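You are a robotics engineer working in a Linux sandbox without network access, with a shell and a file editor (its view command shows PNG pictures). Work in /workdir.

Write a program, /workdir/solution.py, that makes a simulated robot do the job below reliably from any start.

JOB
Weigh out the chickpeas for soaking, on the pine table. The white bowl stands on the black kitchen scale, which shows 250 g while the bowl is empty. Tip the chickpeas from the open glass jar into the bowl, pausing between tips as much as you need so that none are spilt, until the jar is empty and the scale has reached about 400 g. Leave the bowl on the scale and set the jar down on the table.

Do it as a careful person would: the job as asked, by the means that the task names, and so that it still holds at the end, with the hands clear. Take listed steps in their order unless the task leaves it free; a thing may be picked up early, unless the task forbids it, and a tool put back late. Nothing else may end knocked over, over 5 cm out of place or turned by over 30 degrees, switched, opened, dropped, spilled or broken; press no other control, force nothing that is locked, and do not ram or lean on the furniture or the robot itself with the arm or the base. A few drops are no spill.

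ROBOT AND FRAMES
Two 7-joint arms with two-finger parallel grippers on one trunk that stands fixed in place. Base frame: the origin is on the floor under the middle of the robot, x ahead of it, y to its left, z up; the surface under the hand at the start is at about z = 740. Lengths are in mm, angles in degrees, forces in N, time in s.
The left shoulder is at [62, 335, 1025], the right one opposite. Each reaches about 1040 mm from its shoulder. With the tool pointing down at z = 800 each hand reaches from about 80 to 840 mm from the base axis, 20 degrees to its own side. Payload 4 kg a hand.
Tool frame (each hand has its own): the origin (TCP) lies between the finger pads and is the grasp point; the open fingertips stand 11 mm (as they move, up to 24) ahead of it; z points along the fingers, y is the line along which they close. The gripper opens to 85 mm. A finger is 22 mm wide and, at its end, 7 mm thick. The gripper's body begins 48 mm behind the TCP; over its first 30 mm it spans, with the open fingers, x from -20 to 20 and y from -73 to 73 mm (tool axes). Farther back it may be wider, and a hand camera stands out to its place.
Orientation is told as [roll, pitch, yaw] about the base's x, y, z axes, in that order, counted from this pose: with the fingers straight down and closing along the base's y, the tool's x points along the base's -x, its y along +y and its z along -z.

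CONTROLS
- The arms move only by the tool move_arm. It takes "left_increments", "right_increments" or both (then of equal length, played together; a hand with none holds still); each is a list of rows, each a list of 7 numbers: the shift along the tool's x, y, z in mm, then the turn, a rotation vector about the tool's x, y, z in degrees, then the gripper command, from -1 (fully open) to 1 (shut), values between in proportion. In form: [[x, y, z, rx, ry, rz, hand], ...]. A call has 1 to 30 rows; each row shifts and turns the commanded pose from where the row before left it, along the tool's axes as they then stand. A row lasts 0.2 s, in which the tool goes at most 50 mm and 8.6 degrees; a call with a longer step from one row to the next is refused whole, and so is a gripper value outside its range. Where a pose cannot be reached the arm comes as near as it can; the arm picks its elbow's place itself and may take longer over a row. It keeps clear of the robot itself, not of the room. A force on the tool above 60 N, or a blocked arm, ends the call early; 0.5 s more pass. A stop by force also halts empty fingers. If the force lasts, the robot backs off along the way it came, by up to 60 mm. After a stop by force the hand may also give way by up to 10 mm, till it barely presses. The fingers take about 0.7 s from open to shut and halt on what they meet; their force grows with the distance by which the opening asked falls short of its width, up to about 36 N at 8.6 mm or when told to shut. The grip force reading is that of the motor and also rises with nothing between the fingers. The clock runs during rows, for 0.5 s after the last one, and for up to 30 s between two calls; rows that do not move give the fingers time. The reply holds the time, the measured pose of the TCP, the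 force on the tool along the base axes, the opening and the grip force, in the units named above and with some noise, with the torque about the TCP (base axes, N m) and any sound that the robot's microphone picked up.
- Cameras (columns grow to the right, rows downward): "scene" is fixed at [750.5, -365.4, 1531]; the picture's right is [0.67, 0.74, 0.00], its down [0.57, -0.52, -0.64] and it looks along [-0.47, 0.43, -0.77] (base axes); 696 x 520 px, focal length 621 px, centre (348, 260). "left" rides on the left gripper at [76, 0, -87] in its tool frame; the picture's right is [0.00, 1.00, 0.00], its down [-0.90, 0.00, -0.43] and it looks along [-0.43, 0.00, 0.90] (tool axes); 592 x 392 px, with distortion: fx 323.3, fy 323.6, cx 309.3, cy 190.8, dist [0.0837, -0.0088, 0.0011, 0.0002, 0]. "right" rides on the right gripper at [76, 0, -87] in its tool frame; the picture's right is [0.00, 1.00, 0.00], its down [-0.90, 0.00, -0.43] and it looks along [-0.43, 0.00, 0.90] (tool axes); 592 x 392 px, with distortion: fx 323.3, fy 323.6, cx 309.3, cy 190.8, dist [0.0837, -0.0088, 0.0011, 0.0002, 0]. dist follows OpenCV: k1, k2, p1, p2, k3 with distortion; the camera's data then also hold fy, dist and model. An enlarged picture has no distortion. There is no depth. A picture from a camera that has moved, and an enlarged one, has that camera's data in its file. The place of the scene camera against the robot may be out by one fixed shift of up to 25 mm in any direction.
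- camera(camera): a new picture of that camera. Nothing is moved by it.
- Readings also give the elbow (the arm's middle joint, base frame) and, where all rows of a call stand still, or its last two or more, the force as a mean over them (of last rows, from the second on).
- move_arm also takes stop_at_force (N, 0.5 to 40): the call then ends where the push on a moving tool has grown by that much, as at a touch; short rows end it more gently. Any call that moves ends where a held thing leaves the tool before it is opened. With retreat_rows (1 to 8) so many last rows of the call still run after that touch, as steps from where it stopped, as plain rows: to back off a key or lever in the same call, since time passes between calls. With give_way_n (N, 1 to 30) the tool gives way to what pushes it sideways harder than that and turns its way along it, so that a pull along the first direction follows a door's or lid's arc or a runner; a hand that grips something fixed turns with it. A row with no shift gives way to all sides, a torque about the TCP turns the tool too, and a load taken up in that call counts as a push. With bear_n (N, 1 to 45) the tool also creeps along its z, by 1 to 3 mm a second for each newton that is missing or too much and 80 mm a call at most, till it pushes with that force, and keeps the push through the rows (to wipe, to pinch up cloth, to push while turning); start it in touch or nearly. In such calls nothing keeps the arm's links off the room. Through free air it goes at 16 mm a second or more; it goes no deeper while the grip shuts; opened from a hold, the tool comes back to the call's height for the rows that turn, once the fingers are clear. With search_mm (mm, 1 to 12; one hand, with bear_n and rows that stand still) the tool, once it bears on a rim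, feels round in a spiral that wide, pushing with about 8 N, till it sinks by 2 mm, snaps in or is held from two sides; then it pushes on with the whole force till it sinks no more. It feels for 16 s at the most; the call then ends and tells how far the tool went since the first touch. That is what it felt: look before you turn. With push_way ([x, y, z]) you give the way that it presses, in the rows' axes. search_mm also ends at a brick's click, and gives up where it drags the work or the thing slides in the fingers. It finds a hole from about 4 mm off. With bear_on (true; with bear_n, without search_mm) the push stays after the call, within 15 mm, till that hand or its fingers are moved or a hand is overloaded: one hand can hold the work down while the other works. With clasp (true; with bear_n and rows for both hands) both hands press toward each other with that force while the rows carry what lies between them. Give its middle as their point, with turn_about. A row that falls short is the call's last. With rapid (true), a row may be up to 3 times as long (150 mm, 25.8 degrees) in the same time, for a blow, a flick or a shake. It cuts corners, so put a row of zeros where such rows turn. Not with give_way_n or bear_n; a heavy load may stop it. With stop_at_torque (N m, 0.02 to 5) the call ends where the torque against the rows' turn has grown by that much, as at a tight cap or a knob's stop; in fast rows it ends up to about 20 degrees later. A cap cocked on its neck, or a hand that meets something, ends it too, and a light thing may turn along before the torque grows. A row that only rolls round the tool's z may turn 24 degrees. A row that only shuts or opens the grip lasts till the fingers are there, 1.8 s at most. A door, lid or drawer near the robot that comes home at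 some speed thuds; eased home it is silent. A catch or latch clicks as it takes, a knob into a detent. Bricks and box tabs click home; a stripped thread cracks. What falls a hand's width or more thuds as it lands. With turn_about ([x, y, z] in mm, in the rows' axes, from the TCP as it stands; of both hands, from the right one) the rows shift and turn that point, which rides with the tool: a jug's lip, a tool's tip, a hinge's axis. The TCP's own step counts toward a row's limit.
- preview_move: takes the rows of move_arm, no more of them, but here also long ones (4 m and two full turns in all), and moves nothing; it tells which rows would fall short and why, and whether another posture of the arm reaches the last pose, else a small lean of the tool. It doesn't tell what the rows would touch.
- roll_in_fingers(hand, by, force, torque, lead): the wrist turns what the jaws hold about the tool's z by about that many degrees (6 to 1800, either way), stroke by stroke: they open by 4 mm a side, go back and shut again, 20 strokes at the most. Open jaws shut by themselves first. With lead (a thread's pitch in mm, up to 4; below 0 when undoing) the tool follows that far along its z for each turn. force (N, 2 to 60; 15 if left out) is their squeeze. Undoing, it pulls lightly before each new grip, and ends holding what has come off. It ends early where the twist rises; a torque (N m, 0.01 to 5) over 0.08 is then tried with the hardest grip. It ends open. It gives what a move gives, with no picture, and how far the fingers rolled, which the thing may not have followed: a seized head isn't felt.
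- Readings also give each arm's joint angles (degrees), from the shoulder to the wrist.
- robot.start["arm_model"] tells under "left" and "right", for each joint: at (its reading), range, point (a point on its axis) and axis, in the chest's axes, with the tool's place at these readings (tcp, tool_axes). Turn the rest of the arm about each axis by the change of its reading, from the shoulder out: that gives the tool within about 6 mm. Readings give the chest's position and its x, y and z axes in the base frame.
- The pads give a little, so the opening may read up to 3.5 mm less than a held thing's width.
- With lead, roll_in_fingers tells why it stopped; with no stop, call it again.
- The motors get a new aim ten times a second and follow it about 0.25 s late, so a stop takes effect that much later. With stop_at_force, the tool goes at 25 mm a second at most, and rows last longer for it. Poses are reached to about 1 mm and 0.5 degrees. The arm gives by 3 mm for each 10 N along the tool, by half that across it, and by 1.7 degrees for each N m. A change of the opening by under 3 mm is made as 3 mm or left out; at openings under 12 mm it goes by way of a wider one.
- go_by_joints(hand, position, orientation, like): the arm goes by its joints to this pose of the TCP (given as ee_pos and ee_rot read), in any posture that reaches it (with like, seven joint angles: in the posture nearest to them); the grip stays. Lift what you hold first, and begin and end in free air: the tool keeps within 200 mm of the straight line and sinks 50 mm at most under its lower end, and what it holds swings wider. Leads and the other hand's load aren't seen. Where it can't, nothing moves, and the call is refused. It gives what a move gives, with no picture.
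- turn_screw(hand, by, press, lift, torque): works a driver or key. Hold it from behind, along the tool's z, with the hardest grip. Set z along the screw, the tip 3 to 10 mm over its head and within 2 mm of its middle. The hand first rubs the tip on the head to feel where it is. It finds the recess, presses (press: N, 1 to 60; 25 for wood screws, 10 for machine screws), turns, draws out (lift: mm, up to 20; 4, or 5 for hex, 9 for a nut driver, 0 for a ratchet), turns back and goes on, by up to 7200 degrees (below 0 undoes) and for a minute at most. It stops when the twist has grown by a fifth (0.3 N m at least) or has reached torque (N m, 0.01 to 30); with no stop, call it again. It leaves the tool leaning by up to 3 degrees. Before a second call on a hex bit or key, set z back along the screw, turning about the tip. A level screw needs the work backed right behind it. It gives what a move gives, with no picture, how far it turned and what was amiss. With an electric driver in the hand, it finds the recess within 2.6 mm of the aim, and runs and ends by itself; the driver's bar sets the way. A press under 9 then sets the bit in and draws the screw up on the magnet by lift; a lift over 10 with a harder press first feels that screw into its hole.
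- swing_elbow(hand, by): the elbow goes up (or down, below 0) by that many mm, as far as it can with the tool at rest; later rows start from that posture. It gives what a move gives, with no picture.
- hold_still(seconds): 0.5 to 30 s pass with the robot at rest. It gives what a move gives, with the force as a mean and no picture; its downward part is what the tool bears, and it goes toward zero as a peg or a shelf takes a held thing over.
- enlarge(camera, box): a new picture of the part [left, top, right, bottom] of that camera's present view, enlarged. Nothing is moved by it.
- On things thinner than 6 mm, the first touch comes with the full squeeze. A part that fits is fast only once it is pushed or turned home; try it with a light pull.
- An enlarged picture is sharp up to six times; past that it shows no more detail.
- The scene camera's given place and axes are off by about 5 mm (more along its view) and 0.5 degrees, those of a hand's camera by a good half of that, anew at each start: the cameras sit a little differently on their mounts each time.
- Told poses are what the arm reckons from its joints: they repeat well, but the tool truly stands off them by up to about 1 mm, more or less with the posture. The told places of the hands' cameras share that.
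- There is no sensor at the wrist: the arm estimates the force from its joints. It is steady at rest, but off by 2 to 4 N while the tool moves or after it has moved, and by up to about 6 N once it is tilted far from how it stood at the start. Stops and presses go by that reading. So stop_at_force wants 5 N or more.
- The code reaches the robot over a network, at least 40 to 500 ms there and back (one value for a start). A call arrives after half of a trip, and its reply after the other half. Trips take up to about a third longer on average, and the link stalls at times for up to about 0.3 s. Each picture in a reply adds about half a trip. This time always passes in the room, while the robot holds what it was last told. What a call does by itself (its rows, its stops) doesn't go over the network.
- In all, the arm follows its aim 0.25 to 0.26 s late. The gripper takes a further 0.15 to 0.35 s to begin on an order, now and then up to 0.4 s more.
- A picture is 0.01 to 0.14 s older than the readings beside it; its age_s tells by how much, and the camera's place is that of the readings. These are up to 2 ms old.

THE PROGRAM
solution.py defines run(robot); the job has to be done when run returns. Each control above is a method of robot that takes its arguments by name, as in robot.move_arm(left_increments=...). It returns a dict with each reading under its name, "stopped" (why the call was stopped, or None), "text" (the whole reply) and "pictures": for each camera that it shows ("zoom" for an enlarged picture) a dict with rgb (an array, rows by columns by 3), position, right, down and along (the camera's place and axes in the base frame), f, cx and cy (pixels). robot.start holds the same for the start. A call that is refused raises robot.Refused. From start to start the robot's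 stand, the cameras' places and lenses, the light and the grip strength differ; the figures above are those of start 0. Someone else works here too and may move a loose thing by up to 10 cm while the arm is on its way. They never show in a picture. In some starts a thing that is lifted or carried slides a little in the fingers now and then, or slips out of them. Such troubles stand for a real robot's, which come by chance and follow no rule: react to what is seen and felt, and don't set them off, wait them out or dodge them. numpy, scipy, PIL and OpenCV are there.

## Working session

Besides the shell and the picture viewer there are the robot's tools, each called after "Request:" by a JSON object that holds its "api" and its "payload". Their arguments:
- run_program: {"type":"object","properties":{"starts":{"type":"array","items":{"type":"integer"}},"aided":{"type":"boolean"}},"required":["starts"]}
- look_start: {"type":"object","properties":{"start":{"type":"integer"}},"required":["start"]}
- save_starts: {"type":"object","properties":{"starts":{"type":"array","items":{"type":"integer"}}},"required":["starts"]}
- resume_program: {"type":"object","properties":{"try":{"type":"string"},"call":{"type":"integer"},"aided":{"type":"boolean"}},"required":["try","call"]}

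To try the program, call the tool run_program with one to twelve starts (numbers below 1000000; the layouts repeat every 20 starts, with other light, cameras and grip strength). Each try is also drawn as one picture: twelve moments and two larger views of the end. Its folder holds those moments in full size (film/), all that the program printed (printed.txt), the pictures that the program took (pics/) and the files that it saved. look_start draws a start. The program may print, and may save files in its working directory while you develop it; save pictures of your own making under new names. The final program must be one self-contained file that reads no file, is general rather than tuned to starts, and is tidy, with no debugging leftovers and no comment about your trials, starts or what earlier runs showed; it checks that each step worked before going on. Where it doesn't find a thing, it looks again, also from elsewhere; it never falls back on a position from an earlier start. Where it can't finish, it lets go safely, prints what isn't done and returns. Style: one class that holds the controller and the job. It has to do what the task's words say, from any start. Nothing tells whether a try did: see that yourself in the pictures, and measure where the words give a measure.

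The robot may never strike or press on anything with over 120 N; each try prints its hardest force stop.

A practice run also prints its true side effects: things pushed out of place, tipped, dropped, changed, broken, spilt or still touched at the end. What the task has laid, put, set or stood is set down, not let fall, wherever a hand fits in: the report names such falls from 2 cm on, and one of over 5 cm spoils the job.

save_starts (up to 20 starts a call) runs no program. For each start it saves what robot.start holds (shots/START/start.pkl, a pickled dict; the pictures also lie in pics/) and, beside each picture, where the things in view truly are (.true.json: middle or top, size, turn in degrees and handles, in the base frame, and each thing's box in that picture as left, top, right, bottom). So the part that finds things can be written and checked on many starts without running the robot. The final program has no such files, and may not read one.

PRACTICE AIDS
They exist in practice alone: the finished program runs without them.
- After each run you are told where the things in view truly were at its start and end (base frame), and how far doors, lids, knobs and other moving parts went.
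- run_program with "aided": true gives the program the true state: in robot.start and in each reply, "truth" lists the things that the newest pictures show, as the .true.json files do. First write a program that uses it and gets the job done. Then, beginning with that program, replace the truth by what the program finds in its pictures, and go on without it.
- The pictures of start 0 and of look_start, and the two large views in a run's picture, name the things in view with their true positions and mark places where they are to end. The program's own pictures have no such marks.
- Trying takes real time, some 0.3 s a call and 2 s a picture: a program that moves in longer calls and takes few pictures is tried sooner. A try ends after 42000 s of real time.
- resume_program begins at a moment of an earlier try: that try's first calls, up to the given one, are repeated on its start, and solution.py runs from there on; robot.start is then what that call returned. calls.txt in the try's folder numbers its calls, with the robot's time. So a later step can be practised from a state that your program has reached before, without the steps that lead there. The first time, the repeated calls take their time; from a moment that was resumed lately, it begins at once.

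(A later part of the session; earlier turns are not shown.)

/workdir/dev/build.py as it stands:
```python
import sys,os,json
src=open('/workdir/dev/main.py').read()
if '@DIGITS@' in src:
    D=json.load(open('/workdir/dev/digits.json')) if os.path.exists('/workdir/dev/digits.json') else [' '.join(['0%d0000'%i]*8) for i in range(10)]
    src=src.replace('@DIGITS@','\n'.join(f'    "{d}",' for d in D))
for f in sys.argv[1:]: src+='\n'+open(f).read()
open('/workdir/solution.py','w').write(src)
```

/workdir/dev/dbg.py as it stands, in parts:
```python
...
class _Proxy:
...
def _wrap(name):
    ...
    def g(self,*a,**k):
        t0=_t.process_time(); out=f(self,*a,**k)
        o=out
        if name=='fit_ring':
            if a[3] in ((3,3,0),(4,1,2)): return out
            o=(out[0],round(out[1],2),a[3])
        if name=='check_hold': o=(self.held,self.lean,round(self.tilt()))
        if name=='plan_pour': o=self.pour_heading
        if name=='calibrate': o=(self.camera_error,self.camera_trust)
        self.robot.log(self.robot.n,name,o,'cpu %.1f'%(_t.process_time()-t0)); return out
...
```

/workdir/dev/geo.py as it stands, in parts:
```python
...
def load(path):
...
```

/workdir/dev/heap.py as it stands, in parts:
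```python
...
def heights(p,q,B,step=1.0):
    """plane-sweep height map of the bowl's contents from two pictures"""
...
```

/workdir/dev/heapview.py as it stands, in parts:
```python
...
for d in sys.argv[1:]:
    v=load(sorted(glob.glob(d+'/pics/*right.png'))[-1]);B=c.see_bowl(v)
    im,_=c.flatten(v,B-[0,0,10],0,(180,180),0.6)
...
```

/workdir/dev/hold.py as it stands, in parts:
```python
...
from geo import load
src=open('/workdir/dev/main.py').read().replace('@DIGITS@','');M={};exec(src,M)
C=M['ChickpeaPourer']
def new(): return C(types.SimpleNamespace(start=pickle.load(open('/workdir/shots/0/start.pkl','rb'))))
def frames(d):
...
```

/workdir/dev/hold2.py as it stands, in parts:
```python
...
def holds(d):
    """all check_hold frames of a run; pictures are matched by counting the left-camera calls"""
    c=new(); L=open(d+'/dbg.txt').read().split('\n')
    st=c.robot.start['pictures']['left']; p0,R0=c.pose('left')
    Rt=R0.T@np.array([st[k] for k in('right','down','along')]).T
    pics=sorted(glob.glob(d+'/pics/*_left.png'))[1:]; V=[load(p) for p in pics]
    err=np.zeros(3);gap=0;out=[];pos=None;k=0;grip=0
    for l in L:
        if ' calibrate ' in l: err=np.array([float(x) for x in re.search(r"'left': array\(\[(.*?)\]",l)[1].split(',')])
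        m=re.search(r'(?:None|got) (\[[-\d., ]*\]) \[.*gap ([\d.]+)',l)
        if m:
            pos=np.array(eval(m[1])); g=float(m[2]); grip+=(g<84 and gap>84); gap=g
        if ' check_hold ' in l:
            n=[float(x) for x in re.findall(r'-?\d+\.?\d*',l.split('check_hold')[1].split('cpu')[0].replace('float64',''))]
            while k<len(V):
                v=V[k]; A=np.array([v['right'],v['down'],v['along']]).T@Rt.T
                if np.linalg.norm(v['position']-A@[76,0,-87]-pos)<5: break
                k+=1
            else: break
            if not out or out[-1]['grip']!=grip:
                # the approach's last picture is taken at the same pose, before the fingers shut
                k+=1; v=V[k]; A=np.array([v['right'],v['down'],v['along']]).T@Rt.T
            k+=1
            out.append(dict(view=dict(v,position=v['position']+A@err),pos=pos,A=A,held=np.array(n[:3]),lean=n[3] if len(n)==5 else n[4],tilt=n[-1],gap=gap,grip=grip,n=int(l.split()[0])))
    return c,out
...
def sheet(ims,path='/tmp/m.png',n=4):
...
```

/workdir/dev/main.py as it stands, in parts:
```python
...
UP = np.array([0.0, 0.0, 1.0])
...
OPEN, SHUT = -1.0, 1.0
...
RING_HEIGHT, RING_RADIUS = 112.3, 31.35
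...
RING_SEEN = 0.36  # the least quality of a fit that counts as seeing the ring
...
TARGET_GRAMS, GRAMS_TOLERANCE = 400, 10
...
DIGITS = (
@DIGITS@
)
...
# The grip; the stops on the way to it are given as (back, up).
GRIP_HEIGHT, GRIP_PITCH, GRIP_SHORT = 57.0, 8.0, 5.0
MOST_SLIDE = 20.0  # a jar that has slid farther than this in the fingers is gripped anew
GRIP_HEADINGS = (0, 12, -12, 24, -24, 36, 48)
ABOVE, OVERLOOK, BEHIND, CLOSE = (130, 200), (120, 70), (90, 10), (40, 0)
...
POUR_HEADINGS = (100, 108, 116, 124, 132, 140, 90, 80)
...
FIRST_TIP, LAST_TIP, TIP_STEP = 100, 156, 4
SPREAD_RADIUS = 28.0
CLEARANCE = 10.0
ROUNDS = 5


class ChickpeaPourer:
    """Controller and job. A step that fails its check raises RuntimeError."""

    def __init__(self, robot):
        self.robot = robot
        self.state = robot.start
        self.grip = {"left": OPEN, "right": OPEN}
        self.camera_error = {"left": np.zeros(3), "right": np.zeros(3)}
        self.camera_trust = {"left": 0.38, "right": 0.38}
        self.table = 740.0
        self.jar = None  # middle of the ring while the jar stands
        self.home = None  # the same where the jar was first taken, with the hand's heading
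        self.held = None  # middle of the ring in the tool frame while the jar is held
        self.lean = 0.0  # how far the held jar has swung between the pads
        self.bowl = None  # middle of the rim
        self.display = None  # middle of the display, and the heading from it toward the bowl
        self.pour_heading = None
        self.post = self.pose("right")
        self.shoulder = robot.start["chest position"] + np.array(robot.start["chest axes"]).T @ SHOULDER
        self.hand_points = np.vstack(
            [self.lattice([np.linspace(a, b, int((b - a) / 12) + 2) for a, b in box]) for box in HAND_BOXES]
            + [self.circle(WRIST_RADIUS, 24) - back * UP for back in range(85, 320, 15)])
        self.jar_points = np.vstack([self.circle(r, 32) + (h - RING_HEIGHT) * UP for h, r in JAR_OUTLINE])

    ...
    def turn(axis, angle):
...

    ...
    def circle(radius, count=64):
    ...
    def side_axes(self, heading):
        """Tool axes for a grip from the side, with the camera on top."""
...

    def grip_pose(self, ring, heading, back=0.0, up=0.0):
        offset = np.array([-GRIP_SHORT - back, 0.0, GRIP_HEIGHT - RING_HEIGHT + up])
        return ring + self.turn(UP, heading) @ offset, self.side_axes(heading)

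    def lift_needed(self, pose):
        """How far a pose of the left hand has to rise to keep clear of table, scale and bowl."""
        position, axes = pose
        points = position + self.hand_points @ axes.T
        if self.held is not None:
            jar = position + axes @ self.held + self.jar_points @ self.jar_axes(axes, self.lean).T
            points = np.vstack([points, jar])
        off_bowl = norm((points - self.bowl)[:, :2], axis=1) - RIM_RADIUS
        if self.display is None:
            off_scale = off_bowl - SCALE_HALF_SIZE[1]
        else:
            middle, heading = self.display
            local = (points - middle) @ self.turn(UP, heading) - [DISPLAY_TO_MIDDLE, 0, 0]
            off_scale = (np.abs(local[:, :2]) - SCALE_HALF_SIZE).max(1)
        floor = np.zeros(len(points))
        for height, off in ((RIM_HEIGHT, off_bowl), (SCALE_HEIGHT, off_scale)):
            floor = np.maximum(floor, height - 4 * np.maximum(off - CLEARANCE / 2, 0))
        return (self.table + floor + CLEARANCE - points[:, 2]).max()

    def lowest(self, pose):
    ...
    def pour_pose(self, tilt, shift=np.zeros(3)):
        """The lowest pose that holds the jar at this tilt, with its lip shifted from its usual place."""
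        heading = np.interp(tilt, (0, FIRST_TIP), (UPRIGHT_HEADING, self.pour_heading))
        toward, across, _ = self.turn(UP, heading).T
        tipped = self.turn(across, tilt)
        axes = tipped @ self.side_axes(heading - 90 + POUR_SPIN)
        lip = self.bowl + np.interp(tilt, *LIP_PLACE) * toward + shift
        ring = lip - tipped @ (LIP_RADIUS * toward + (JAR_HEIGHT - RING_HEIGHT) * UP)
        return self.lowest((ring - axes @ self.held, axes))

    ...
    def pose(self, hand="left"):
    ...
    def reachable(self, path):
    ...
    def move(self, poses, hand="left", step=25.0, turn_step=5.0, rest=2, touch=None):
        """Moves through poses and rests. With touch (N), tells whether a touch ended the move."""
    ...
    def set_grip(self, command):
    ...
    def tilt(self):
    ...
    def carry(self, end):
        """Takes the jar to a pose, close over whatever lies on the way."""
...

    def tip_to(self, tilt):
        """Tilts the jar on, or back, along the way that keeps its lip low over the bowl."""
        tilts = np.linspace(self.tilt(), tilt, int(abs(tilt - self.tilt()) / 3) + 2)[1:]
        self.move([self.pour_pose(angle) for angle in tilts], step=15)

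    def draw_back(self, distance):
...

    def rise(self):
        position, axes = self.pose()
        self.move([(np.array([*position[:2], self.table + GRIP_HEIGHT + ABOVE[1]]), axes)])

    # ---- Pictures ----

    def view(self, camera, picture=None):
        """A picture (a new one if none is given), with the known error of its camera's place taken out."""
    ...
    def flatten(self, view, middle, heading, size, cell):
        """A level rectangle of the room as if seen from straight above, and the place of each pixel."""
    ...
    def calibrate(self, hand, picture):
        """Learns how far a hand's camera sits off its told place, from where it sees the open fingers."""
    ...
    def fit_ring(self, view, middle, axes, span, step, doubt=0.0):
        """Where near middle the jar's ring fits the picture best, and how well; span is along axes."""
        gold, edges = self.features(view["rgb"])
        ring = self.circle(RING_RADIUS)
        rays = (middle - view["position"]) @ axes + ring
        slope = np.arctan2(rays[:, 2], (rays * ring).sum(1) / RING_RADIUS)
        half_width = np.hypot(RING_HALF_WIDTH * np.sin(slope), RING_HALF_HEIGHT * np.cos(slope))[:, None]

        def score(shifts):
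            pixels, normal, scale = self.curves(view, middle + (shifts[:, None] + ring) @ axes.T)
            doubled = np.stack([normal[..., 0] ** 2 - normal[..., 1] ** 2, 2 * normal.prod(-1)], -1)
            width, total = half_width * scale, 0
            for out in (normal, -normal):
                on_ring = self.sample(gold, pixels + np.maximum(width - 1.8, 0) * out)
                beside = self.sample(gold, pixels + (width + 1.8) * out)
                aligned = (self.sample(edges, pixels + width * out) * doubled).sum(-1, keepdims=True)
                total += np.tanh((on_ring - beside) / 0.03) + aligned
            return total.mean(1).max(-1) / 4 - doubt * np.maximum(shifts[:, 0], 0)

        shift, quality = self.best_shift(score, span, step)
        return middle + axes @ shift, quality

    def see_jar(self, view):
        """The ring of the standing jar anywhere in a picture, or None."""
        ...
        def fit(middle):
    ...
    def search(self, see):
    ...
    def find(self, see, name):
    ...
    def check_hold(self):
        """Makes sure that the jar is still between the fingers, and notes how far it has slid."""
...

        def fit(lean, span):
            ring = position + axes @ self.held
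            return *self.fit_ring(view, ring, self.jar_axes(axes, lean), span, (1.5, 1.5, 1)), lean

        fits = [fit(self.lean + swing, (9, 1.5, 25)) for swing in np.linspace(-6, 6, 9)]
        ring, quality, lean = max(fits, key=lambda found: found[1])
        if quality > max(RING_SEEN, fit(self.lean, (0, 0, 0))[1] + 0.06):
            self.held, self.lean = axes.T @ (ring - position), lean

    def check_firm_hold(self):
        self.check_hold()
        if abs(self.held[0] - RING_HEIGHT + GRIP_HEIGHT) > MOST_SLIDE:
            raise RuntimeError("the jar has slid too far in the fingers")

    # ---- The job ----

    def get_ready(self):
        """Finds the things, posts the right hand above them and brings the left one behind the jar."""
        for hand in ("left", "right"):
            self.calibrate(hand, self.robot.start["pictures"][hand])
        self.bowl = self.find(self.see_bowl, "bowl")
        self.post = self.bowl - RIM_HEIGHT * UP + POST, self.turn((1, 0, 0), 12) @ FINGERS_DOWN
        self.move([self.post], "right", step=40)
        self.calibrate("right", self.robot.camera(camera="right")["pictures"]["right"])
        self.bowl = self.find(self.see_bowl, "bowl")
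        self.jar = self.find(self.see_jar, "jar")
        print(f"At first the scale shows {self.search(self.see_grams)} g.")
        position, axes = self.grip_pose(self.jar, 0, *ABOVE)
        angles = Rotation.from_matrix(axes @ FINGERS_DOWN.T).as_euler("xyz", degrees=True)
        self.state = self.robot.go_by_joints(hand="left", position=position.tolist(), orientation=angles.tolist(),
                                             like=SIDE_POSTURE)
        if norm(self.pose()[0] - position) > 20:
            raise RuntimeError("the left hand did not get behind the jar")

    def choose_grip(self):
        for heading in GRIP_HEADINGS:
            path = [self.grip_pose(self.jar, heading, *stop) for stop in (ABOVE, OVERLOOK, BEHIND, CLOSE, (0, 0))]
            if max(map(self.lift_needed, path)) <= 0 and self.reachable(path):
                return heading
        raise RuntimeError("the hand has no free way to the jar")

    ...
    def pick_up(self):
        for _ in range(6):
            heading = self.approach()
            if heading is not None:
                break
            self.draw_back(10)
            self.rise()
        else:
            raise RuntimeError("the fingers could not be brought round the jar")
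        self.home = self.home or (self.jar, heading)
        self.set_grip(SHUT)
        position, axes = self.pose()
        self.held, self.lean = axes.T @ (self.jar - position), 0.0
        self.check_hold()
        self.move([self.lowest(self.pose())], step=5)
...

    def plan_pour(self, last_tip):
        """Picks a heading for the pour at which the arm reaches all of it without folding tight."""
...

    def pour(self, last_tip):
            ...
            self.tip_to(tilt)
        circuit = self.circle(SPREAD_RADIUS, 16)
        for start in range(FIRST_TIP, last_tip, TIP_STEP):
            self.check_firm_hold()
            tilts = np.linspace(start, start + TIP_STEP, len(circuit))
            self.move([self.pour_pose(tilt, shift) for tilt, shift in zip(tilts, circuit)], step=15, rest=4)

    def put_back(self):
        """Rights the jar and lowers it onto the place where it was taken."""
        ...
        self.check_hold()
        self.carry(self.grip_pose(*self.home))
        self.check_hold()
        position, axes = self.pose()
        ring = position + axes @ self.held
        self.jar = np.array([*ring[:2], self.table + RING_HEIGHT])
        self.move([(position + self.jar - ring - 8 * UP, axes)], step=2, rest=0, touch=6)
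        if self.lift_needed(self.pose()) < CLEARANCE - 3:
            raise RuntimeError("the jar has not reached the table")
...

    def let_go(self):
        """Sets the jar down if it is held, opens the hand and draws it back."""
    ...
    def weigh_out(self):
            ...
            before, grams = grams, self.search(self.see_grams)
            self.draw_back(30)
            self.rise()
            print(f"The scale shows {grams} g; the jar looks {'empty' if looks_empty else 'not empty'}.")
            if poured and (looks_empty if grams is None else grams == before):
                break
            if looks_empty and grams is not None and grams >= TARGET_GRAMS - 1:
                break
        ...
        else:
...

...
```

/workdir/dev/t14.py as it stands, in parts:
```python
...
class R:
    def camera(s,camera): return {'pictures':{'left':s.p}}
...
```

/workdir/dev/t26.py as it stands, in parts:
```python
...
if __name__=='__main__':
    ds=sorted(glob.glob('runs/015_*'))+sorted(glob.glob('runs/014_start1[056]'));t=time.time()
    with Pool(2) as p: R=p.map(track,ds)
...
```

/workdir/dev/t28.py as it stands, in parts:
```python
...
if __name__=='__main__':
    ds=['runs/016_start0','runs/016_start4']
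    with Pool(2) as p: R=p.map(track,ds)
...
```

```bash
cd /workdir && python3 - <<'E'
s=open('dev/main.py').read()
def rep(a,b):
    global s
    assert s.count(a)==1,(s.count(a),a)
    s=s.replace(a,b)
rep('''GRIP_HEIGHT, GRIP_PITCH, GRIP_SHORT = 57.0, 8.0, 5.0
MOST_SLIDE = 20.0  # a jar that has slid farther than this in the fingers is gripped anew
''','''GRIP_HEIGHT, GRIP_PITCH, GRIP_SHORT = 61.0, 8.0, 1.0
MOST_OUT, MOST_SLIDE, MOST_LEAN = 8.0, 17.0, 10.0  # a jar that has shifted more is gripped anew
''')
rep('''        self.held = None  # middle of the ring in the tool frame while the jar is held
''','''        self.held = None  # middle of the held jar's ring from the TCP, in the jar's axes
''')
rep('''        self.pour_heading = None
''','''        self.pour_heading = None
        self.tipped = FIRST_TIP  # the steepest tilt so far
''')
rep('''            jar = position + axes @ self.held + self.jar_points @ self.jar_axes(axes, self.lean).T
''','''            jar = position + (self.held + self.jar_points) @ self.jar_axes(axes, self.lean).T
''')
rep('''        return self.lowest((ring - axes @ self.held, axes))''','''        return self.lowest((ring - self.jar_axes(axes, self.lean) @ self.held, axes))''')
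rep('''        """Where near middle the jar's ring fits the picture best, and how well; span is along axes."""
''','''        """Where near middle the jar's ring fits the picture best, and how well; span is along axes.

        Each mm along the first axis costs doubt, as a ring seen edge-on fits just as well farther off.
        """
''')
a=s.index('        def fit(lean, span):'); b=s.index('    # ---- The job ----')
s=s[:a]+'''        def fit(lean, span):
            jar_axes = self.jar_axes(axes, lean)
            ring = position + jar_axes @ self.held
            ring, quality = self.fit_ring(view, ring, jar_axes, span, (1.5, 1.5, 1), doubt=0.012)
            return quality, (ring - position) @ jar_axes, lean

        fits = [fit(self.lean + swing, (12, 1.5, 25)) for swing in np.linspace(-6, 6, 9)]
        quality, held, lean = max(fits, key=lambda found: found[0])
        if quality > max(RING_SEEN, fit(self.lean, (0, 0, 0))[0] + 0.04):
            self.held, self.lean = held, lean

    def check_firm_hold(self):
        self.check_hold()
        out, _, slide = self.held - (RING_HEIGHT - GRIP_HEIGHT) * UP
        if out > MOST_OUT or abs(slide) > MOST_SLIDE or abs(self.lean) > MOST_LEAN:
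            raise RuntimeError("the jar has shifted too far in the fingers")

'''+s[b:]
rep('''        self.held, self.lean = axes.T @ (self.jar - position), 0.0
''','''        self.held, self.lean = (self.jar - position) @ self.jar_axes(axes), 0.0
''')
rep('''        ring = position + axes @ self.held
        self.jar = np.array''','''        ring = position + self.jar_axes(axes, self.lean) @ self.held
        self.jar = np.array''')
open('dev/main.py','w').write(s)
E
cat > dev/t21.py <<'E'
import sys,types,pickle,numpy as np
src=open('dev/main.py').read().replace('@DIGITS@','');M={};exec(src,M)
c=M['ChickpeaPourer'](types.SimpleNamespace(start=pickle.load(open('shots/0/start.pkl','rb'))))
for by,h in ((50,108),(100,116),(150,124)):
 for up in (55,51,41,34):
  c.held=np.array([1,0,up]); c.bowl=np.array([548,by,805.]); c.display=(np.array([444,by,758.]),0); c.pour_heading=h; out=[]
  for t in (75,100,116,132,148,156,164):
    z=[]
    for s in (c.circle(28,8) if t>=100 else [np.zeros(3)]):
        p,A=c.pour_pose(t,s); J=p+(c.held+c.jar_points[-32:])@c.jar_axes(A).T; z.append(J[:,2].min()-805)
    out.append('%d:%.0f..%.0f'%(t,min(z),max(z)))
  path=[c.pour_pose(t) for t in np.linspace(0,164,12)]+[c.pour_pose(164,s) for s in c.circle(28,8)]
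  print(by,up,*out,'fold',round(min(np.linalg.norm(p-310*A[:,2]-c.shoulder) for p,A in path)))
E
python3 dev/t21.py
```

```text
50 55 75:40..40 100:13..31 116:10..16 132:10..10 148:10..19 156:10..26 164:10..34 fold 324
50 51 75:51..51 100:13..32 116:10..18 132:10..10 148:10..22 156:10..30 164:10..38 fold 325
50 41 75:50..50 100:13..34 116:10..22 132:10..13 148:10..31 156:10..39 164:10..48 fold 327
50 34 75:48..48 100:13..35 116:10..25 132:10..18 148:10..37 156:10..46 164:10..55 fold 329
100 55 75:40..40 100:13..31 116:10..16 132:10..10 148:10..19 156:10..26 164:10..34 fold 320
100 51 75:51..51 100:13..32 116:10..18 132:10..10 148:10..22 156:10..30 164:10..38 fold 320
100 41 75:50..50 100:13..34 116:10..22 132:10..13 148:10..31 156:10..39 164:10..48 fold 323
100 34 75:48..48 100:14..35 116:10..25 132:10..18 148:10..37 156:10..46 164:10..55 fold 324
150 55 75:40..40 100:13..31 116:10..16 132:10..10 148:10..19 156:10..26 164:10..34 fold 318
150 51 75:51..51 100:13..32 116:10..18 132:10..10 148:10..22 156:10..30 164:10..38 fold 318
150 41 75:50..50 100:13..34 116:10..22 132:10..13 148:10..31 156:10..39 164:10..48 fold 321
150 34 75:48..48 100:19..35 116:10..25 132:10..18 148:10..37 156:10..46 164:10..55 fold 322
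```

```bash
cd /workdir && python3 - <<'E'
s=open('dev/main.py').read()
def rep(a,b):
    global s
    assert s.count(a)==1,(s.count(a),a)
    s=s.replace(a,b)
rep('''        self.jar = None  # middle of the ring while the jar stands
        self.home = None  # the same where the jar was first taken, with the hand's heading
''','''        self.jar = None  # middle of the ring where the jar stands, or last stood
''')
rep('''        self.pour_heading = None
''','''        self.grip_heading, self.pour_heading = GRIP_HEADINGS[0], POUR_HEADINGS[0]
''')
rep('''    def grip_pose(self, ring, heading, back=0.0, up=0.0):
        offset = np.array([-GRIP_SHORT - back, 0.0, GRIP_HEIGHT - RING_HEIGHT + up])
        return ring + self.turn(UP, heading) @ offset, self.side_axes(heading)
''','''    def grip_pose(self, back=0.0, up=0.0):
        offset = np.array([-GRIP_SHORT - back, 0.0, GRIP_HEIGHT - RING_HEIGHT + up])
        return self.jar + self.turn(UP, self.grip_heading) @ offset, self.side_axes(self.grip_heading)

    def standing_pose(self):
        """The pose that stands the held jar on the place where it was taken."""
        axes = self.side_axes(self.grip_heading)
        foot = self.jar_axes(axes, self.lean) @ (self.held - RING_HEIGHT * UP)
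        return self.jar - RING_HEIGHT * UP - foot, axes
''')
rep('''    def tip_to(self, tilt):
        """Tilts the jar on, or back, along the way that keeps its lip low over the bowl."""
        tilts = np.linspace(self.tilt(), tilt, int(abs(tilt - self.tilt()) / 3) + 2)[1:]
''','''    def tip_to(self, tilt, pace=3.0):
        """Tilts the jar on, or back, along the way that keeps its lip low over the bowl."""
        tilts = np.linspace(self.tilt(), tilt, int(abs(tilt - self.tilt()) / pace) + 2)[1:]
''')
rep('''    def rise(self):
        position, axes = self.pose()
        self.move([(np.array([*position[:2], self.table + GRIP_HEIGHT + ABOVE[1]]), axes)])
''','''    def rise(self):
        """Takes the empty left hand straight up, and then to its place above and behind the jar."""
        (position, axes), above = self.pose(), self.grip_pose(*ABOVE)
        self.move([(np.array([*position[:2], above[0][2]]), axes), above])
''')
rep('self.grip_pose(self.jar, 0, *ABOVE)','self.grip_pose(*ABOVE)')
a=s.index('    def choose_grip(self):'); b=s.index('    def plan_pour(')
s=s[:a]+'''    def plan_grip(self):
        """Picks a heading for the grip at which the hand passes scale and bowl, within the arm's reach."""
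        for self.grip_heading in GRIP_HEADINGS:
            path = [self.grip_pose(*stop) for stop in (ABOVE, OVERLOOK, BEHIND, CLOSE, (0, 0))]
            if max(map(self.lift_needed, path)) <= 0 and self.reachable(path):
                return
        self.grip_heading = GRIP_HEADINGS[0]
        raise RuntimeError("the hand has no free way to the jar")

    def sight_jar(self, view, span, step):
        """Refines the standing jar's place from the left hand's picture; tells whether it is still there."""
        ring, quality = self.fit_ring(view, self.jar, self.turn(UP, self.grip_heading), span, step)
        if quality > RING_SEEN:
            self.jar = ring
        return quality > RING_SEEN

    def approach(self):
        """Brings the open fingers round the jar, looking at each stop. Tells whether they got there."""
        self.jar = seen_at = self.find(self.see_jar, "jar")
        self.plan_grip()

        def moved():
            ring = self.see_jar(self.view("right"))
            return ring is not None and norm((ring - seen_at)[:2]) > 10

        self.move([self.grip_pose(*ABOVE), self.grip_pose(*OVERLOOK)])
        picture = self.robot.camera(camera="left")["pictures"]["left"]
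        self.calibrate("left", picture)
        if not self.sight_jar(self.view("left", picture), (20, 14, 14), (2, 2, 1)) or moved():
            return False
        self.table = self.jar[2] - RING_HEIGHT
        self.move([self.grip_pose(*BEHIND)])
        if moved():
            return False
        self.move([self.grip_pose(*CLOSE)], step=15)
        if self.sight_jar(self.view("left"), (4, 4, 3), 1):
            touched = self.move([self.grip_pose()], step=5, touch=12)
            if not touched and self.sight_jar(self.view("left"), (4, 4, 3), 1):
                return True
        self.draw_back(50)
        return False

    def pick_up(self):
        for _ in range(APPROACHES):
            if self.approach():
                break
            self.rise()
        else:
            raise RuntimeError("the fingers could not be brought round the jar")
        self.set_grip(SHUT)
        position, axes = self.pose()
        self.held, self.lean = (self.jar - position) @ self.jar_axes(axes), 0.0
        self.check_hold()
        self.move([self.lowest(self.pose())], step=5)
        self.check_hold()

'''+s[b:]
rep('ROUNDS = 5','APPROACHES, ROUNDS = 6, 6')
rep('''        circuit = self.circle(SPREAD_RADIUS, 16)
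        for start in range(FIRST_TIP, last_tip, TIP_STEP):
''','''        first_tip = max(FIRST_TIP, self.tipped - 3 * TIP_STEP)
        if first_tip > FIRST_TIP:
            self.check_firm_hold()
            self.tip_to(first_tip, pace=1.0)
        circuit = self.circle(SPREAD_RADIUS, 16)
        for start in range(first_tip, last_tip, TIP_STEP):
''')
rep('''step=15, rest=4)
''','''step=15, rest=4)
            self.tipped = max(self.tipped, start + TIP_STEP)
''')
rep('''        self.carry(self.grip_pose(*self.home))
        self.check_hold()
        position, axes = self.pose()
        ring = position + self.jar_axes(axes, self.lean) @ self.held
        self.jar = np.array([*ring[:2], self.table + RING_HEIGHT])
        self.move([(position + self.jar - ring - 8 * UP, axes)], step=2, rest=0, touch=6)
''','''        self.carry(self.standing_pose())
        self.check_hold()
        position, axes = self.pose()
        position[2] = self.standing_pose()[0][2] - 8
        self.move([(position, axes)], step=2, rest=0, touch=6)
''')
rep('''            self.draw_back(30)
            self.rise()
''','''            self.rise()
''')
rep('grams >= TARGET_GRAMS - 1','grams >= TARGET_GRAMS')
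open('dev/main.py','w').write(s)
E
sed -i 's/choose_grip/plan_grip/; s/if a\[3\] in ((3,3,0),(4,1,2)): return out/if a[3] in ((3,3,0),(12,1.5,25)): return out/' dev/dbg.py
sed -i "s/        if name=='plan_pour': o=self.pour_heading/        if name=='plan_pour': o=self.pour_heading\n        if name=='plan_grip': o=self.grip_heading/; s/o=(self.held,self.lean,round(self.tilt()))/o=(self.held,float(self.lean),round(self.tilt()))/" dev/dbg.py
cat > dev/reloc.py <<'E'
def run(robot):
    c=ChickpeaPourer(_Proxy(robot)); c.get_ready(); c.pick_up()
    y=round((c.bowl[1]-50)/50); k=int(sum(robot.start['left_ee_pos'])*10)%2
    *shift,h={(0,0):(0,-100,-12),(0,1):(0,70,12),(1,0):(-70,-70,-12),(1,1):(70,70,12),(2,0):(-100,0,0),(2,1):(0,78,24)}[y,k]
    old=c.jar.copy(); c.jar=old+[*shift,0]; c.grip_heading=h; print('relocated by',shift)
    c.let_go(); c.rise(); c.jar=old; c.grip_heading=0; c.rise()
    c.get_ready=lambda:None; find=c.find; n=[0]
    def stale(see,name):
        n[0]+=1
        return old if n[0]==1 and shift[0]>=0 else find(see,name)
    c.find=stale
    c.run()
E
python3 dev/build.py dev/dbg.py dev/reloc.py; python3 -m pyflakes solution.py 2>&1 | head
```

```text
python3.13: No module named pyflakes
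```

Request:
{"api": "run_program", "payload": {"starts": [0,9,2,19,4,1], "aided": true}}

```text
start 0: the program ran to its end; ended at 72 s after 82 calls; force stops 0; side effects: none; picture: runs/017_start0/film.png
truly, at the start (base frame, mm): chickpea jar middle [530.0, -160.0, 804.0], turned -90.0 degrees; bowl middle [548.0, 50.0, 781.0], turned -90.0 degrees; kitchen scale tare button middle [444.0, -5.0, 759.0], slid to -0.0 (shut 0.0, open 2.0); kitchen scale middle [530.0, 50.0, 749.0], turned -90.0 degrees
truly, at the end (base frame, mm): chickpea jar middle [531.0, -90.0, 804.0], turned -77.0 degrees; bowl middle [548.0, 50.0, 781.0], turned -90.0 degrees; kitchen scale tare button middle [444.0, -5.0, 759.0], slid to -0.0 (shut 0.0, open 2.0); kitchen scale middle [530.0, 50.0, 749.0], turned -90.0 degrees
truly, parts that move: kitchen scale tare button slides from 0 (shut) to 2 (open) mm: -0 at the start, -0 to -0 on the way, -0 at the end
At first the scale shows 250 g.
relocated by [0, 70]
Broken off: the hand has no free way to the jar.
The scale shows 250 g; the jar looks not empty.
Broken off: the hand has no free way to the jar.
The scale shows 250 g; the jar looks not empty.
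Broken off: the hand has no free way to the jar.
The scale shows 250 g; the jar looks not empty.
Broken off: the hand has no free way to the jar.
The scale shows 250 g; the jar looks not empty.
Broken off: the hand has no free way to the jar.
The scale shows 250 g; the jar looks not empty.
Broken off: the hand has no free way to the jar.
The scale shows 250 g; the jar looks not empty.
Not done: the jar is not yet empty.

start 9: the program ran to its end; ended at 193 s after 110 calls; force stops 0; side effects: none; picture: runs/017_start9/film.png
truly, at the start (base frame, mm): chickpea jar middle [530.0, -160.0, 804.0], turned -90.0 degrees; bowl middle [548.0, 50.0, 781.0], turned -90.0 degrees; kitchen scale middle [530.0, 50.0, 749.0], turned -90.0 degrees; kitchen scale tare button middle [444.0, -5.0, 759.0], slid to -0.0 (shut 0.0, open 2.0)
truly, at the end (base frame, mm): chickpea jar middle [532.0, -260.0, 804.0], turned -103.0 degrees; bowl middle [548.0, 50.0, 781.0], turned -90.0 degrees; kitchen scale tare button middle [444.0, -5.0, 759.0], slid to -0.0 (shut 0.0, open 2.0); kitchen scale middle [530.0, 50.0, 749.0], turned -90.0 degrees
truly, parts that move: kitchen scale tare button slides from 0 (shut) to 2 (open) mm: -0 at the start, -0 to -0 on the way, -0 at the end
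At first the scale shows 250 g.
relocated by [0, -100]
The scale shows 400 g; the jar looks empty.
Done: the chickpeas are weighed out and the empty jar stands on the table.

start 2: the program ran to its end; ended at 296 s after 161 calls; force stops 0; side effects: none; picture: runs/017_start2/film.png
truly, at the start (base frame, mm): chickpea jar middle [530.0, -110.0, 804.0], turned -90.0 degrees; bowl middle [548.0, 100.0, 781.0], turned -90.0 degrees; kitchen scale tare button middle [444.0, 45.0, 759.0], slid to -0.0 (shut 0.0, open 2.0); kitchen scale middle [530.0, 100.0, 749.0], turned -90.0 degrees
truly, at the end (base frame, mm): chickpea jar middle [461.0, -182.0, 804.0], turned -102.0 degrees; bowl middle [548.0, 100.0, 781.0], turned -90.0 degrees; kitchen scale tare button middle [444.0, 45.0, 759.0], slid to -0.0 (shut 0.0, open 2.0); kitchen scale middle [530.0, 100.0, 749.0], turned -90.0 degrees
truly, parts that move: kitchen scale tare button slides from 0 (shut) to 2 (open) mm: -0 at the start, -0 to -0 on the way, -0 at the end
At first the scale shows 250 g.
relocated by [-70, -70]
The scale shows 400 g; the jar looks not empty.
The scale shows 400 g; the jar looks not empty.
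Done: the chickpeas are weighed out and the empty jar stands on the table.

start 19: the program ran to its end; ended at 206 s after 108 calls; force stops 0; side effects: none; picture: runs/017_start19/film.png
truly, at the start (base frame, mm): chickpea jar middle [530.0, -110.0, 804.0], turned -90.0 degrees; bowl middle [548.0, 100.0, 781.0], turned -90.0 degrees; kitchen scale tare button middle [444.0, 45.0, 759.0], slid to -0.0 (shut 0.0, open 2.0); kitchen scale middle [530.0, 100.0, 749.0], turned -90.0 degrees
truly, at the end (base frame, mm): chickpea jar middle [602.0, -39.0, 804.0], turned -78.0 degrees; bowl middle [548.0, 100.0, 781.0], turned -90.0 degrees; kitchen scale tare button middle [444.0, 45.0, 759.0], slid to -0.0 (shut 0.0, open 2.0); kitchen scale middle [530.0, 100.0, 749.0], turned -90.0 degrees; lid middle [800.0, -170.0, 747.0], turned -90.0 degrees
truly, parts that move: kitchen scale tare button slides from 0 (shut) to 2 (open) mm: -0 at the start, -0 to -0 on the way, -0 at the end
At first the scale shows 250 g.
relocated by [70, 70]
The scale shows 400 g; the jar looks empty.
Done: the chickpeas are weighed out and the empty jar stands on the table.

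start 4: the program ran to its end; ended at 211 s after 105 calls; force stops 0; side effects: none; picture: runs/017_start4/film.png
truly, at the start (base frame, mm): chickpea jar middle [530.0, -60.0, 804.0], turned -90.0 degrees; bowl middle [548.0, 150.0, 781.0], turned -90.0 degrees; kitchen scale tare button middle [444.0, 95.0, 759.0], slid to -0.0 (shut 0.0, open 2.0); kitchen scale middle [530.0, 150.0, 749.0], turned -90.0 degrees
truly, at the end (base frame, mm): chickpea jar middle [431.0, -60.0, 804.0], turned -93.0 degrees; bowl middle [548.0, 150.0, 781.0], turned -90.0 degrees; kitchen scale tare button middle [444.0, 95.0, 759.0], slid to -0.0 (shut 0.0, open 2.0); kitchen scale middle [530.0, 150.0, 749.0], turned -90.0 degrees
truly, parts that move: kitchen scale tare button slides from 0 (shut) to 2 (open) mm: -0 at the start, -0 to -0 on the way, -0 at the end
At first the scale shows 250 g.
relocated by [-100, 0]
The scale shows 400 g; the jar looks empty.
Done: the chickpeas are weighed out and the empty jar stands on the table.

start 1: the program ran to its end; ended at 190 s after 108 calls; force stops 0; side effects: none; picture: runs/017_start1/film.png
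truly, at the start (base frame, mm): chickpea jar middle [530.0, -60.0, 804.0], turned -90.0 degrees; bowl middle [548.0, 150.0, 781.0], turned -90.0 degrees; kitchen scale tare button middle [444.0, 95.0, 759.0], slid to -0.0 (shut 0.0, open 2.0); kitchen scale middle [530.0, 150.0, 749.0], turned -90.0 degrees
truly, at the end (base frame, mm): chickpea jar middle [530.0, 18.0, 804.0], turned -68.0 degrees; bowl middle [548.0, 150.0, 781.0], turned -90.0 degrees; kitchen scale tare button middle [444.0, 95.0, 759.0], slid to -0.0 (shut 0.0, open 2.0); kitchen scale middle [530.0, 150.0, 749.0], turned -90.0 degrees
truly, parts that move: kitchen scale tare button slides from 0 (shut) to 2 (open) mm: -0 at the start, -0 to -0 on the way, -0 at the end
At first the scale shows 250 g.
relocated by [0, 78]
The scale shows 400 g; the jar looks empty.
Done: the chickpeas are weighed out and the empty jar stands on the table.
```

```bash
cd /workdir && grep -E "preview|see_jar|see_bowl" runs/017_start0/dbg.txt | sed -n 1,14p | cut -c1-220; for s in 9 2 19 4 1; do grep -E "plan_grip|approach|plan_pour" runs/017_start$s/dbg.txt | cut -d' ' -f2,3 | tr '\n' '|'; echo; done
cat > dev/t29.py <<'E'
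import sys,types,pickle,numpy as np
src=open('dev/main.py').read().replace('@DIGITS@','');M={};exec(src,M)
c=M['ChickpeaPourer'](types.SimpleNamespace(start=pickle.load(open('shots/0/start.pkl','rb'))))
c.bowl=np.array([548,50,805.]); c.display=(np.array([444,50,758.]),0)
for dx,dy in ((0,55),(0,62),(0,70),(0,80),(50,70),(50,80),(-50,70),(-50,80),(70,70)):
    c.jar=np.array([530+dx,-160+dy,852.3]); out=[]
    for c.grip_heading in (0,6,12,18,24,36):
        out.append(round(max(c.lift_needed(c.grip_pose(*s)) for s in (M['BEHIND'],M['CLOSE'],(20,0),(0,0)))))
    print(dx,dy,out)
E
python3 dev/t29.py
python3 - <<'E'
import glob,cv2,numpy as np
ims=[cv2.imread(sorted(glob.glob(f'/workdir/runs/{d}/pics/*left.png'))[-1]) for d in ('017_start2','017_start9','017_start4','017_start1')]
cv2.imwrite('/tmp/m.png',np.vstack([np.hstack(ims[:2]),np.hstack(ims[2:])]))
E
```

```text
1 see_bowl [547.8  46.8 805. ] cpu 0.2
4 see_bowl [548.5  46.  805. ] cpu 0.2
5 see_jar [ 531.6 -160.8  852.3] cpu 0.3
9 see_jar [ 532.  -160.9  852.3] cpu 0.3
10   preview every row is in reach
13 see_jar [ 531.9 -161.   852.3] cpu 0.3
15 see_jar [ 532.  -160.8  852. ] cpu 0.4
32   preview every row is in reach
36 see_jar [532.2 -91.1 852. ] cpu 0.2
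37   preview left hand would fall short: row 1, 2, 3, 4, 5 (row 1: the arm would meet the other arm; short by 9.0 mm and 11.0 degrees; another posture of the arm r
38   preview left hand would fall short: row 1, 2, 3, 4, 5 (row 1: the arm would meet the other arm; short by 21.0 mm and 26.0 degrees; another posture of the arm 
39   preview left hand would fall short: row 1, 2, 3, 4, 5 (row 1: the arm would meet the other arm; short by 44.0 mm and 38.0 degrees; another posture of the arm 
44 see_jar [532.1 -91.  852. ] cpu 0.2
45   preview left hand would fall short: row 1, 2, 3, 4 (row 1: the arm would meet the other arm; short by 15.0 mm and 6.0 degrees; another posture of the arm reac
plan_grip 0|approach True|plan_grip 0|approach False|plan_grip -12|approach True|plan_pour 108|
plan_grip 0|approach True|plan_grip 0|approach True|plan_pour 116|plan_grip 0|approach True|plan_pour 116|
plan_grip 0|approach True|plan_grip 0|approach False|plan_grip 36|approach True|plan_pour 116|
plan_grip 0|approach True|plan_grip 12|approach True|plan_pour 124|
plan_grip 0|approach True|plan_grip 0|approach False|plan_grip 36|approach True|plan_pour 124|
0 55 [-10, -10, -10, -10, -10, -10]
0 62 [-7, -10, -10, -10, -10, -10]
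0 70 [20, 12, 7, -1, -10, -10]
0 80 [30, 30, 30, 30, 23, -10]
50 70 [30, 30, 30, 21, 3, -8]
50 80 [30, 30, 30, 30, 30, 30]
-50 70 [-10, -10, -10, -10, -10, -10]
-50 80 [-10, -10, -10, -10, -10, -10]
70 70 [30, 30, 30, 29, 6, -10]
```

View /tmp/m.png

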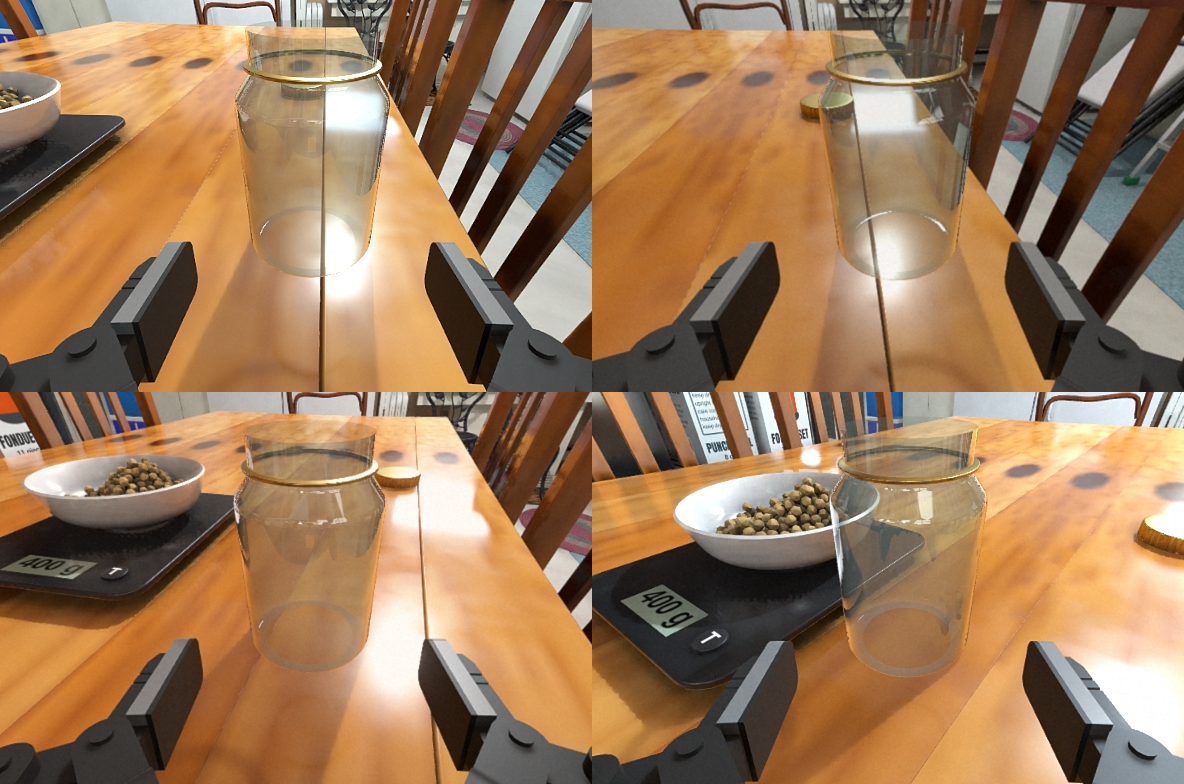

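```bash
cd /workdir && cat > dev/t30.py <<'E'
import sys; sys.path.insert(0,'dev')
from hold2 import *
c=new()
def measure(v,jar):
    im,P=c.flatten(v,jar-(112.3-8)*M['UP'],0,(150,150),1.0)
    red=cv2.dilate(im[...,0],np.ones((3,3),np.uint8)); off=np.linalg.norm((P-jar)[...,:2],axis=-1)
    r=red[off<36]/np.median(red[(off>45)&(off<75)])
    return im,[round(float(np.mean(r<t)),3) for t in (.5,.6,.7)]
ims=[]
def show(p,tag):
    v=load(p); j=c.see_jar(v)
    if j is None: print(tag,'no jar'); return
    im,m=measure(v,j); im=cv2.resize(im[...,::-1],(200,200)); cv2.putText(im,tag,(2,12),0,.45,(255,0,0),1); cv2.putText(im,str(m),(2,195),0,.45,(255,0,0),1); ims.append(im)
for d in sorted(glob.glob('runs/015_*'))+sorted(glob.glob('runs/017_*'))+sorted(glob.glob('runs/016_start[0124]')):
    show(sorted(glob.glob(d+'/pics/*right.png'))[-1],d[5:])
for d in ('runs/014_start17','runs/016_start0'):
    P=sorted(glob.glob(d+'/pics/*.png')); z=[i for i,p in enumerate(P) if 'zoom' in p][1]
    for p in [p for p in P[z:] if 'right' in p][:1]+[p for p in P[:z] if 'right' in p][-1:]: show(p,d[5:]+' 2g')
sheet(ims,n=7)
E
python3 dev/t30.py
cat > dev/t31.py <<'E'
import sys,pickle,glob,numpy as np
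sys.path.insert(0,'/workdir/dev')
from heap import heights
np.set_printoptions(linewidth=200,precision=1,suppress=True)
for d in sorted(glob.glob('runs/014_*')):
    (p,q),B=pickle.load(open(d+'/stereo.pkl','rb')); T=np.array([548,round(B[1]/50)*50,805])
    H,ok=heights(p,q,T); n=H.shape[0]; g=np.mgrid[-75:75:n*1j,-75:75:n*1j]; ok&=H<812
    top=ok&(H>np.percentile(H[ok],80)); r=np.hypot(*g); a=np.degrees(np.arctan2(g[1],g[0]))%360
    print(d[9:],'seen-true',(B-T)[:2],'top at',np.array([g[0][top].mean(),g[1][top].mean()]),'edge by 45deg',[int(np.median(H[ok&(r>48)&(abs((a-k+180)%360-180)<22)])-805) if (ok&(r>48)&(abs((a-k+180)%360-180)<22)).any() else None for k in range(0,360,45)])
E
python3 dev/t31.py
```

```text
start10 seen-true [ 2.  -4.6] top at [24.4 -3.1] edge by 45deg [-11, -23, None, -29, -31, -32, -31, -18]
start13 seen-true [-0.2 -1.6] top at [19.7  0.4] edge by 45deg [-16, -23, -25, -27, -29, -32, -32, -21]
start14 seen-true [ 3.1 -1.1] top at [24.7  4.4] edge by 45deg [-11, -17, -14, -24, -29, -31, -31, -24]
start15 seen-true [2.  0.4] top at [26.7  6.7] edge by 45deg [-14, -15, -22, -27, -32, -33, -32, -22]
start16 seen-true [ 1.6 -2.6] top at [22.5 -1.5] edge by 45deg [-12, -20, -22, -30, -33, -32, -29, -20]
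start17 seen-true [2.4 0.4] top at [23.8  2.2] edge by 45deg [-12, -14, -19, -24, -27, -32, -32, -19]
start18 seen-true [-1.  -1.1] top at [27.   0.6] edge by 45deg [-10, -21, -20, -31, -31, -32, -29, -20]
start19 seen-true [ 0.1 -3. ] top at [23.1  0.6] edge by 45deg [-10, -20, -28, -23, -26, -31, -25, -18]
```

View /tmp/m.png

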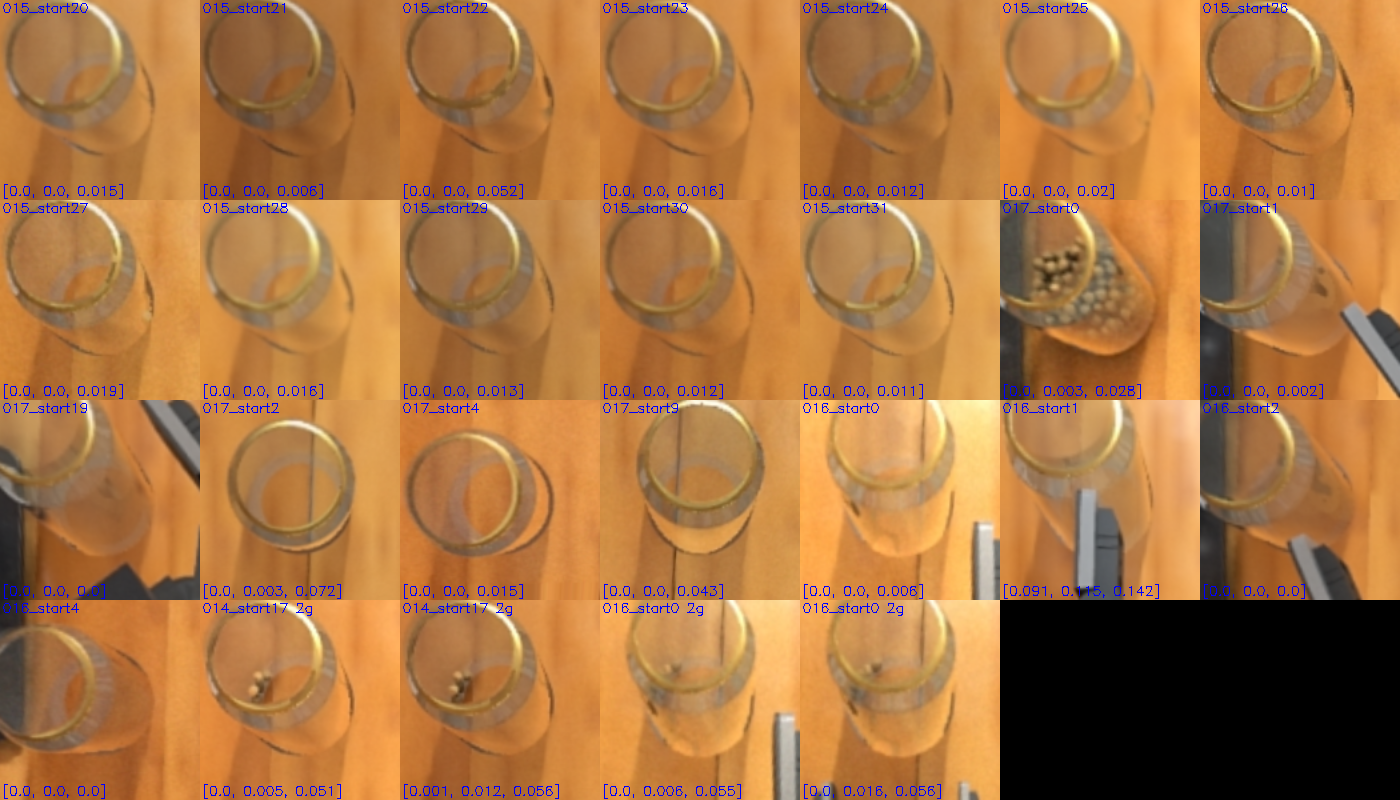

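```bash
cd /workdir && cat > dev/t32.py <<'E'
import sys; sys.path.insert(0,'dev')
from hold2 import *
c=new()
def measure(v,jar):
    im,P=c.flatten(v,jar-(112.3-8)*M['UP'],0,(150,150),1.0)
    red=cv2.dilate(im[...,0],np.ones((4,4),np.uint8)); off=np.linalg.norm((P-jar)[...,:2],axis=-1)
    r=red[off<32]/np.median(red[(off>45)&(off<75)])
    return im,[round(float(np.mean(r<t)),3) for t in (.6,.65,.7)]
ims=[]
for d in ('runs/014_start17','runs/016_start0','runs/017_start2','runs/017_start19','runs/017_start1','runs/015_start21'):
    L=[l for l in open(d+'/dbg.txt') if '(4, 4, 3)' in l][::2]
    J=[np.array([float(x) for x in re.search(r'array\(\[(.*?)\]',l)[1].split(',')]) for l in L]
    V=[load(p) for p in sorted(glob.glob(d+'/pics/*left.png'))]
    for j in J:
        for k,v in enumerate(V):
            if abs(np.linalg.norm((v['position']-j)[:2])-118)<8 and abs(v['position'][2]-886)<12 and abs(v['right'][2])<.05:
                im,m=measure(v,j); im=cv2.resize(im[...,::-1],(250,250)); cv2.putText(im,d[5:],(2,12),0,.45,(255,0,0),1); cv2.putText(im,str(m),(2,245),0,.5,(255,255,255),1); ims.append(im); V=V[k+1:]; break
sheet(ims,n=5)
E
python3 dev/t32.py
```

```text
(no output)
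```

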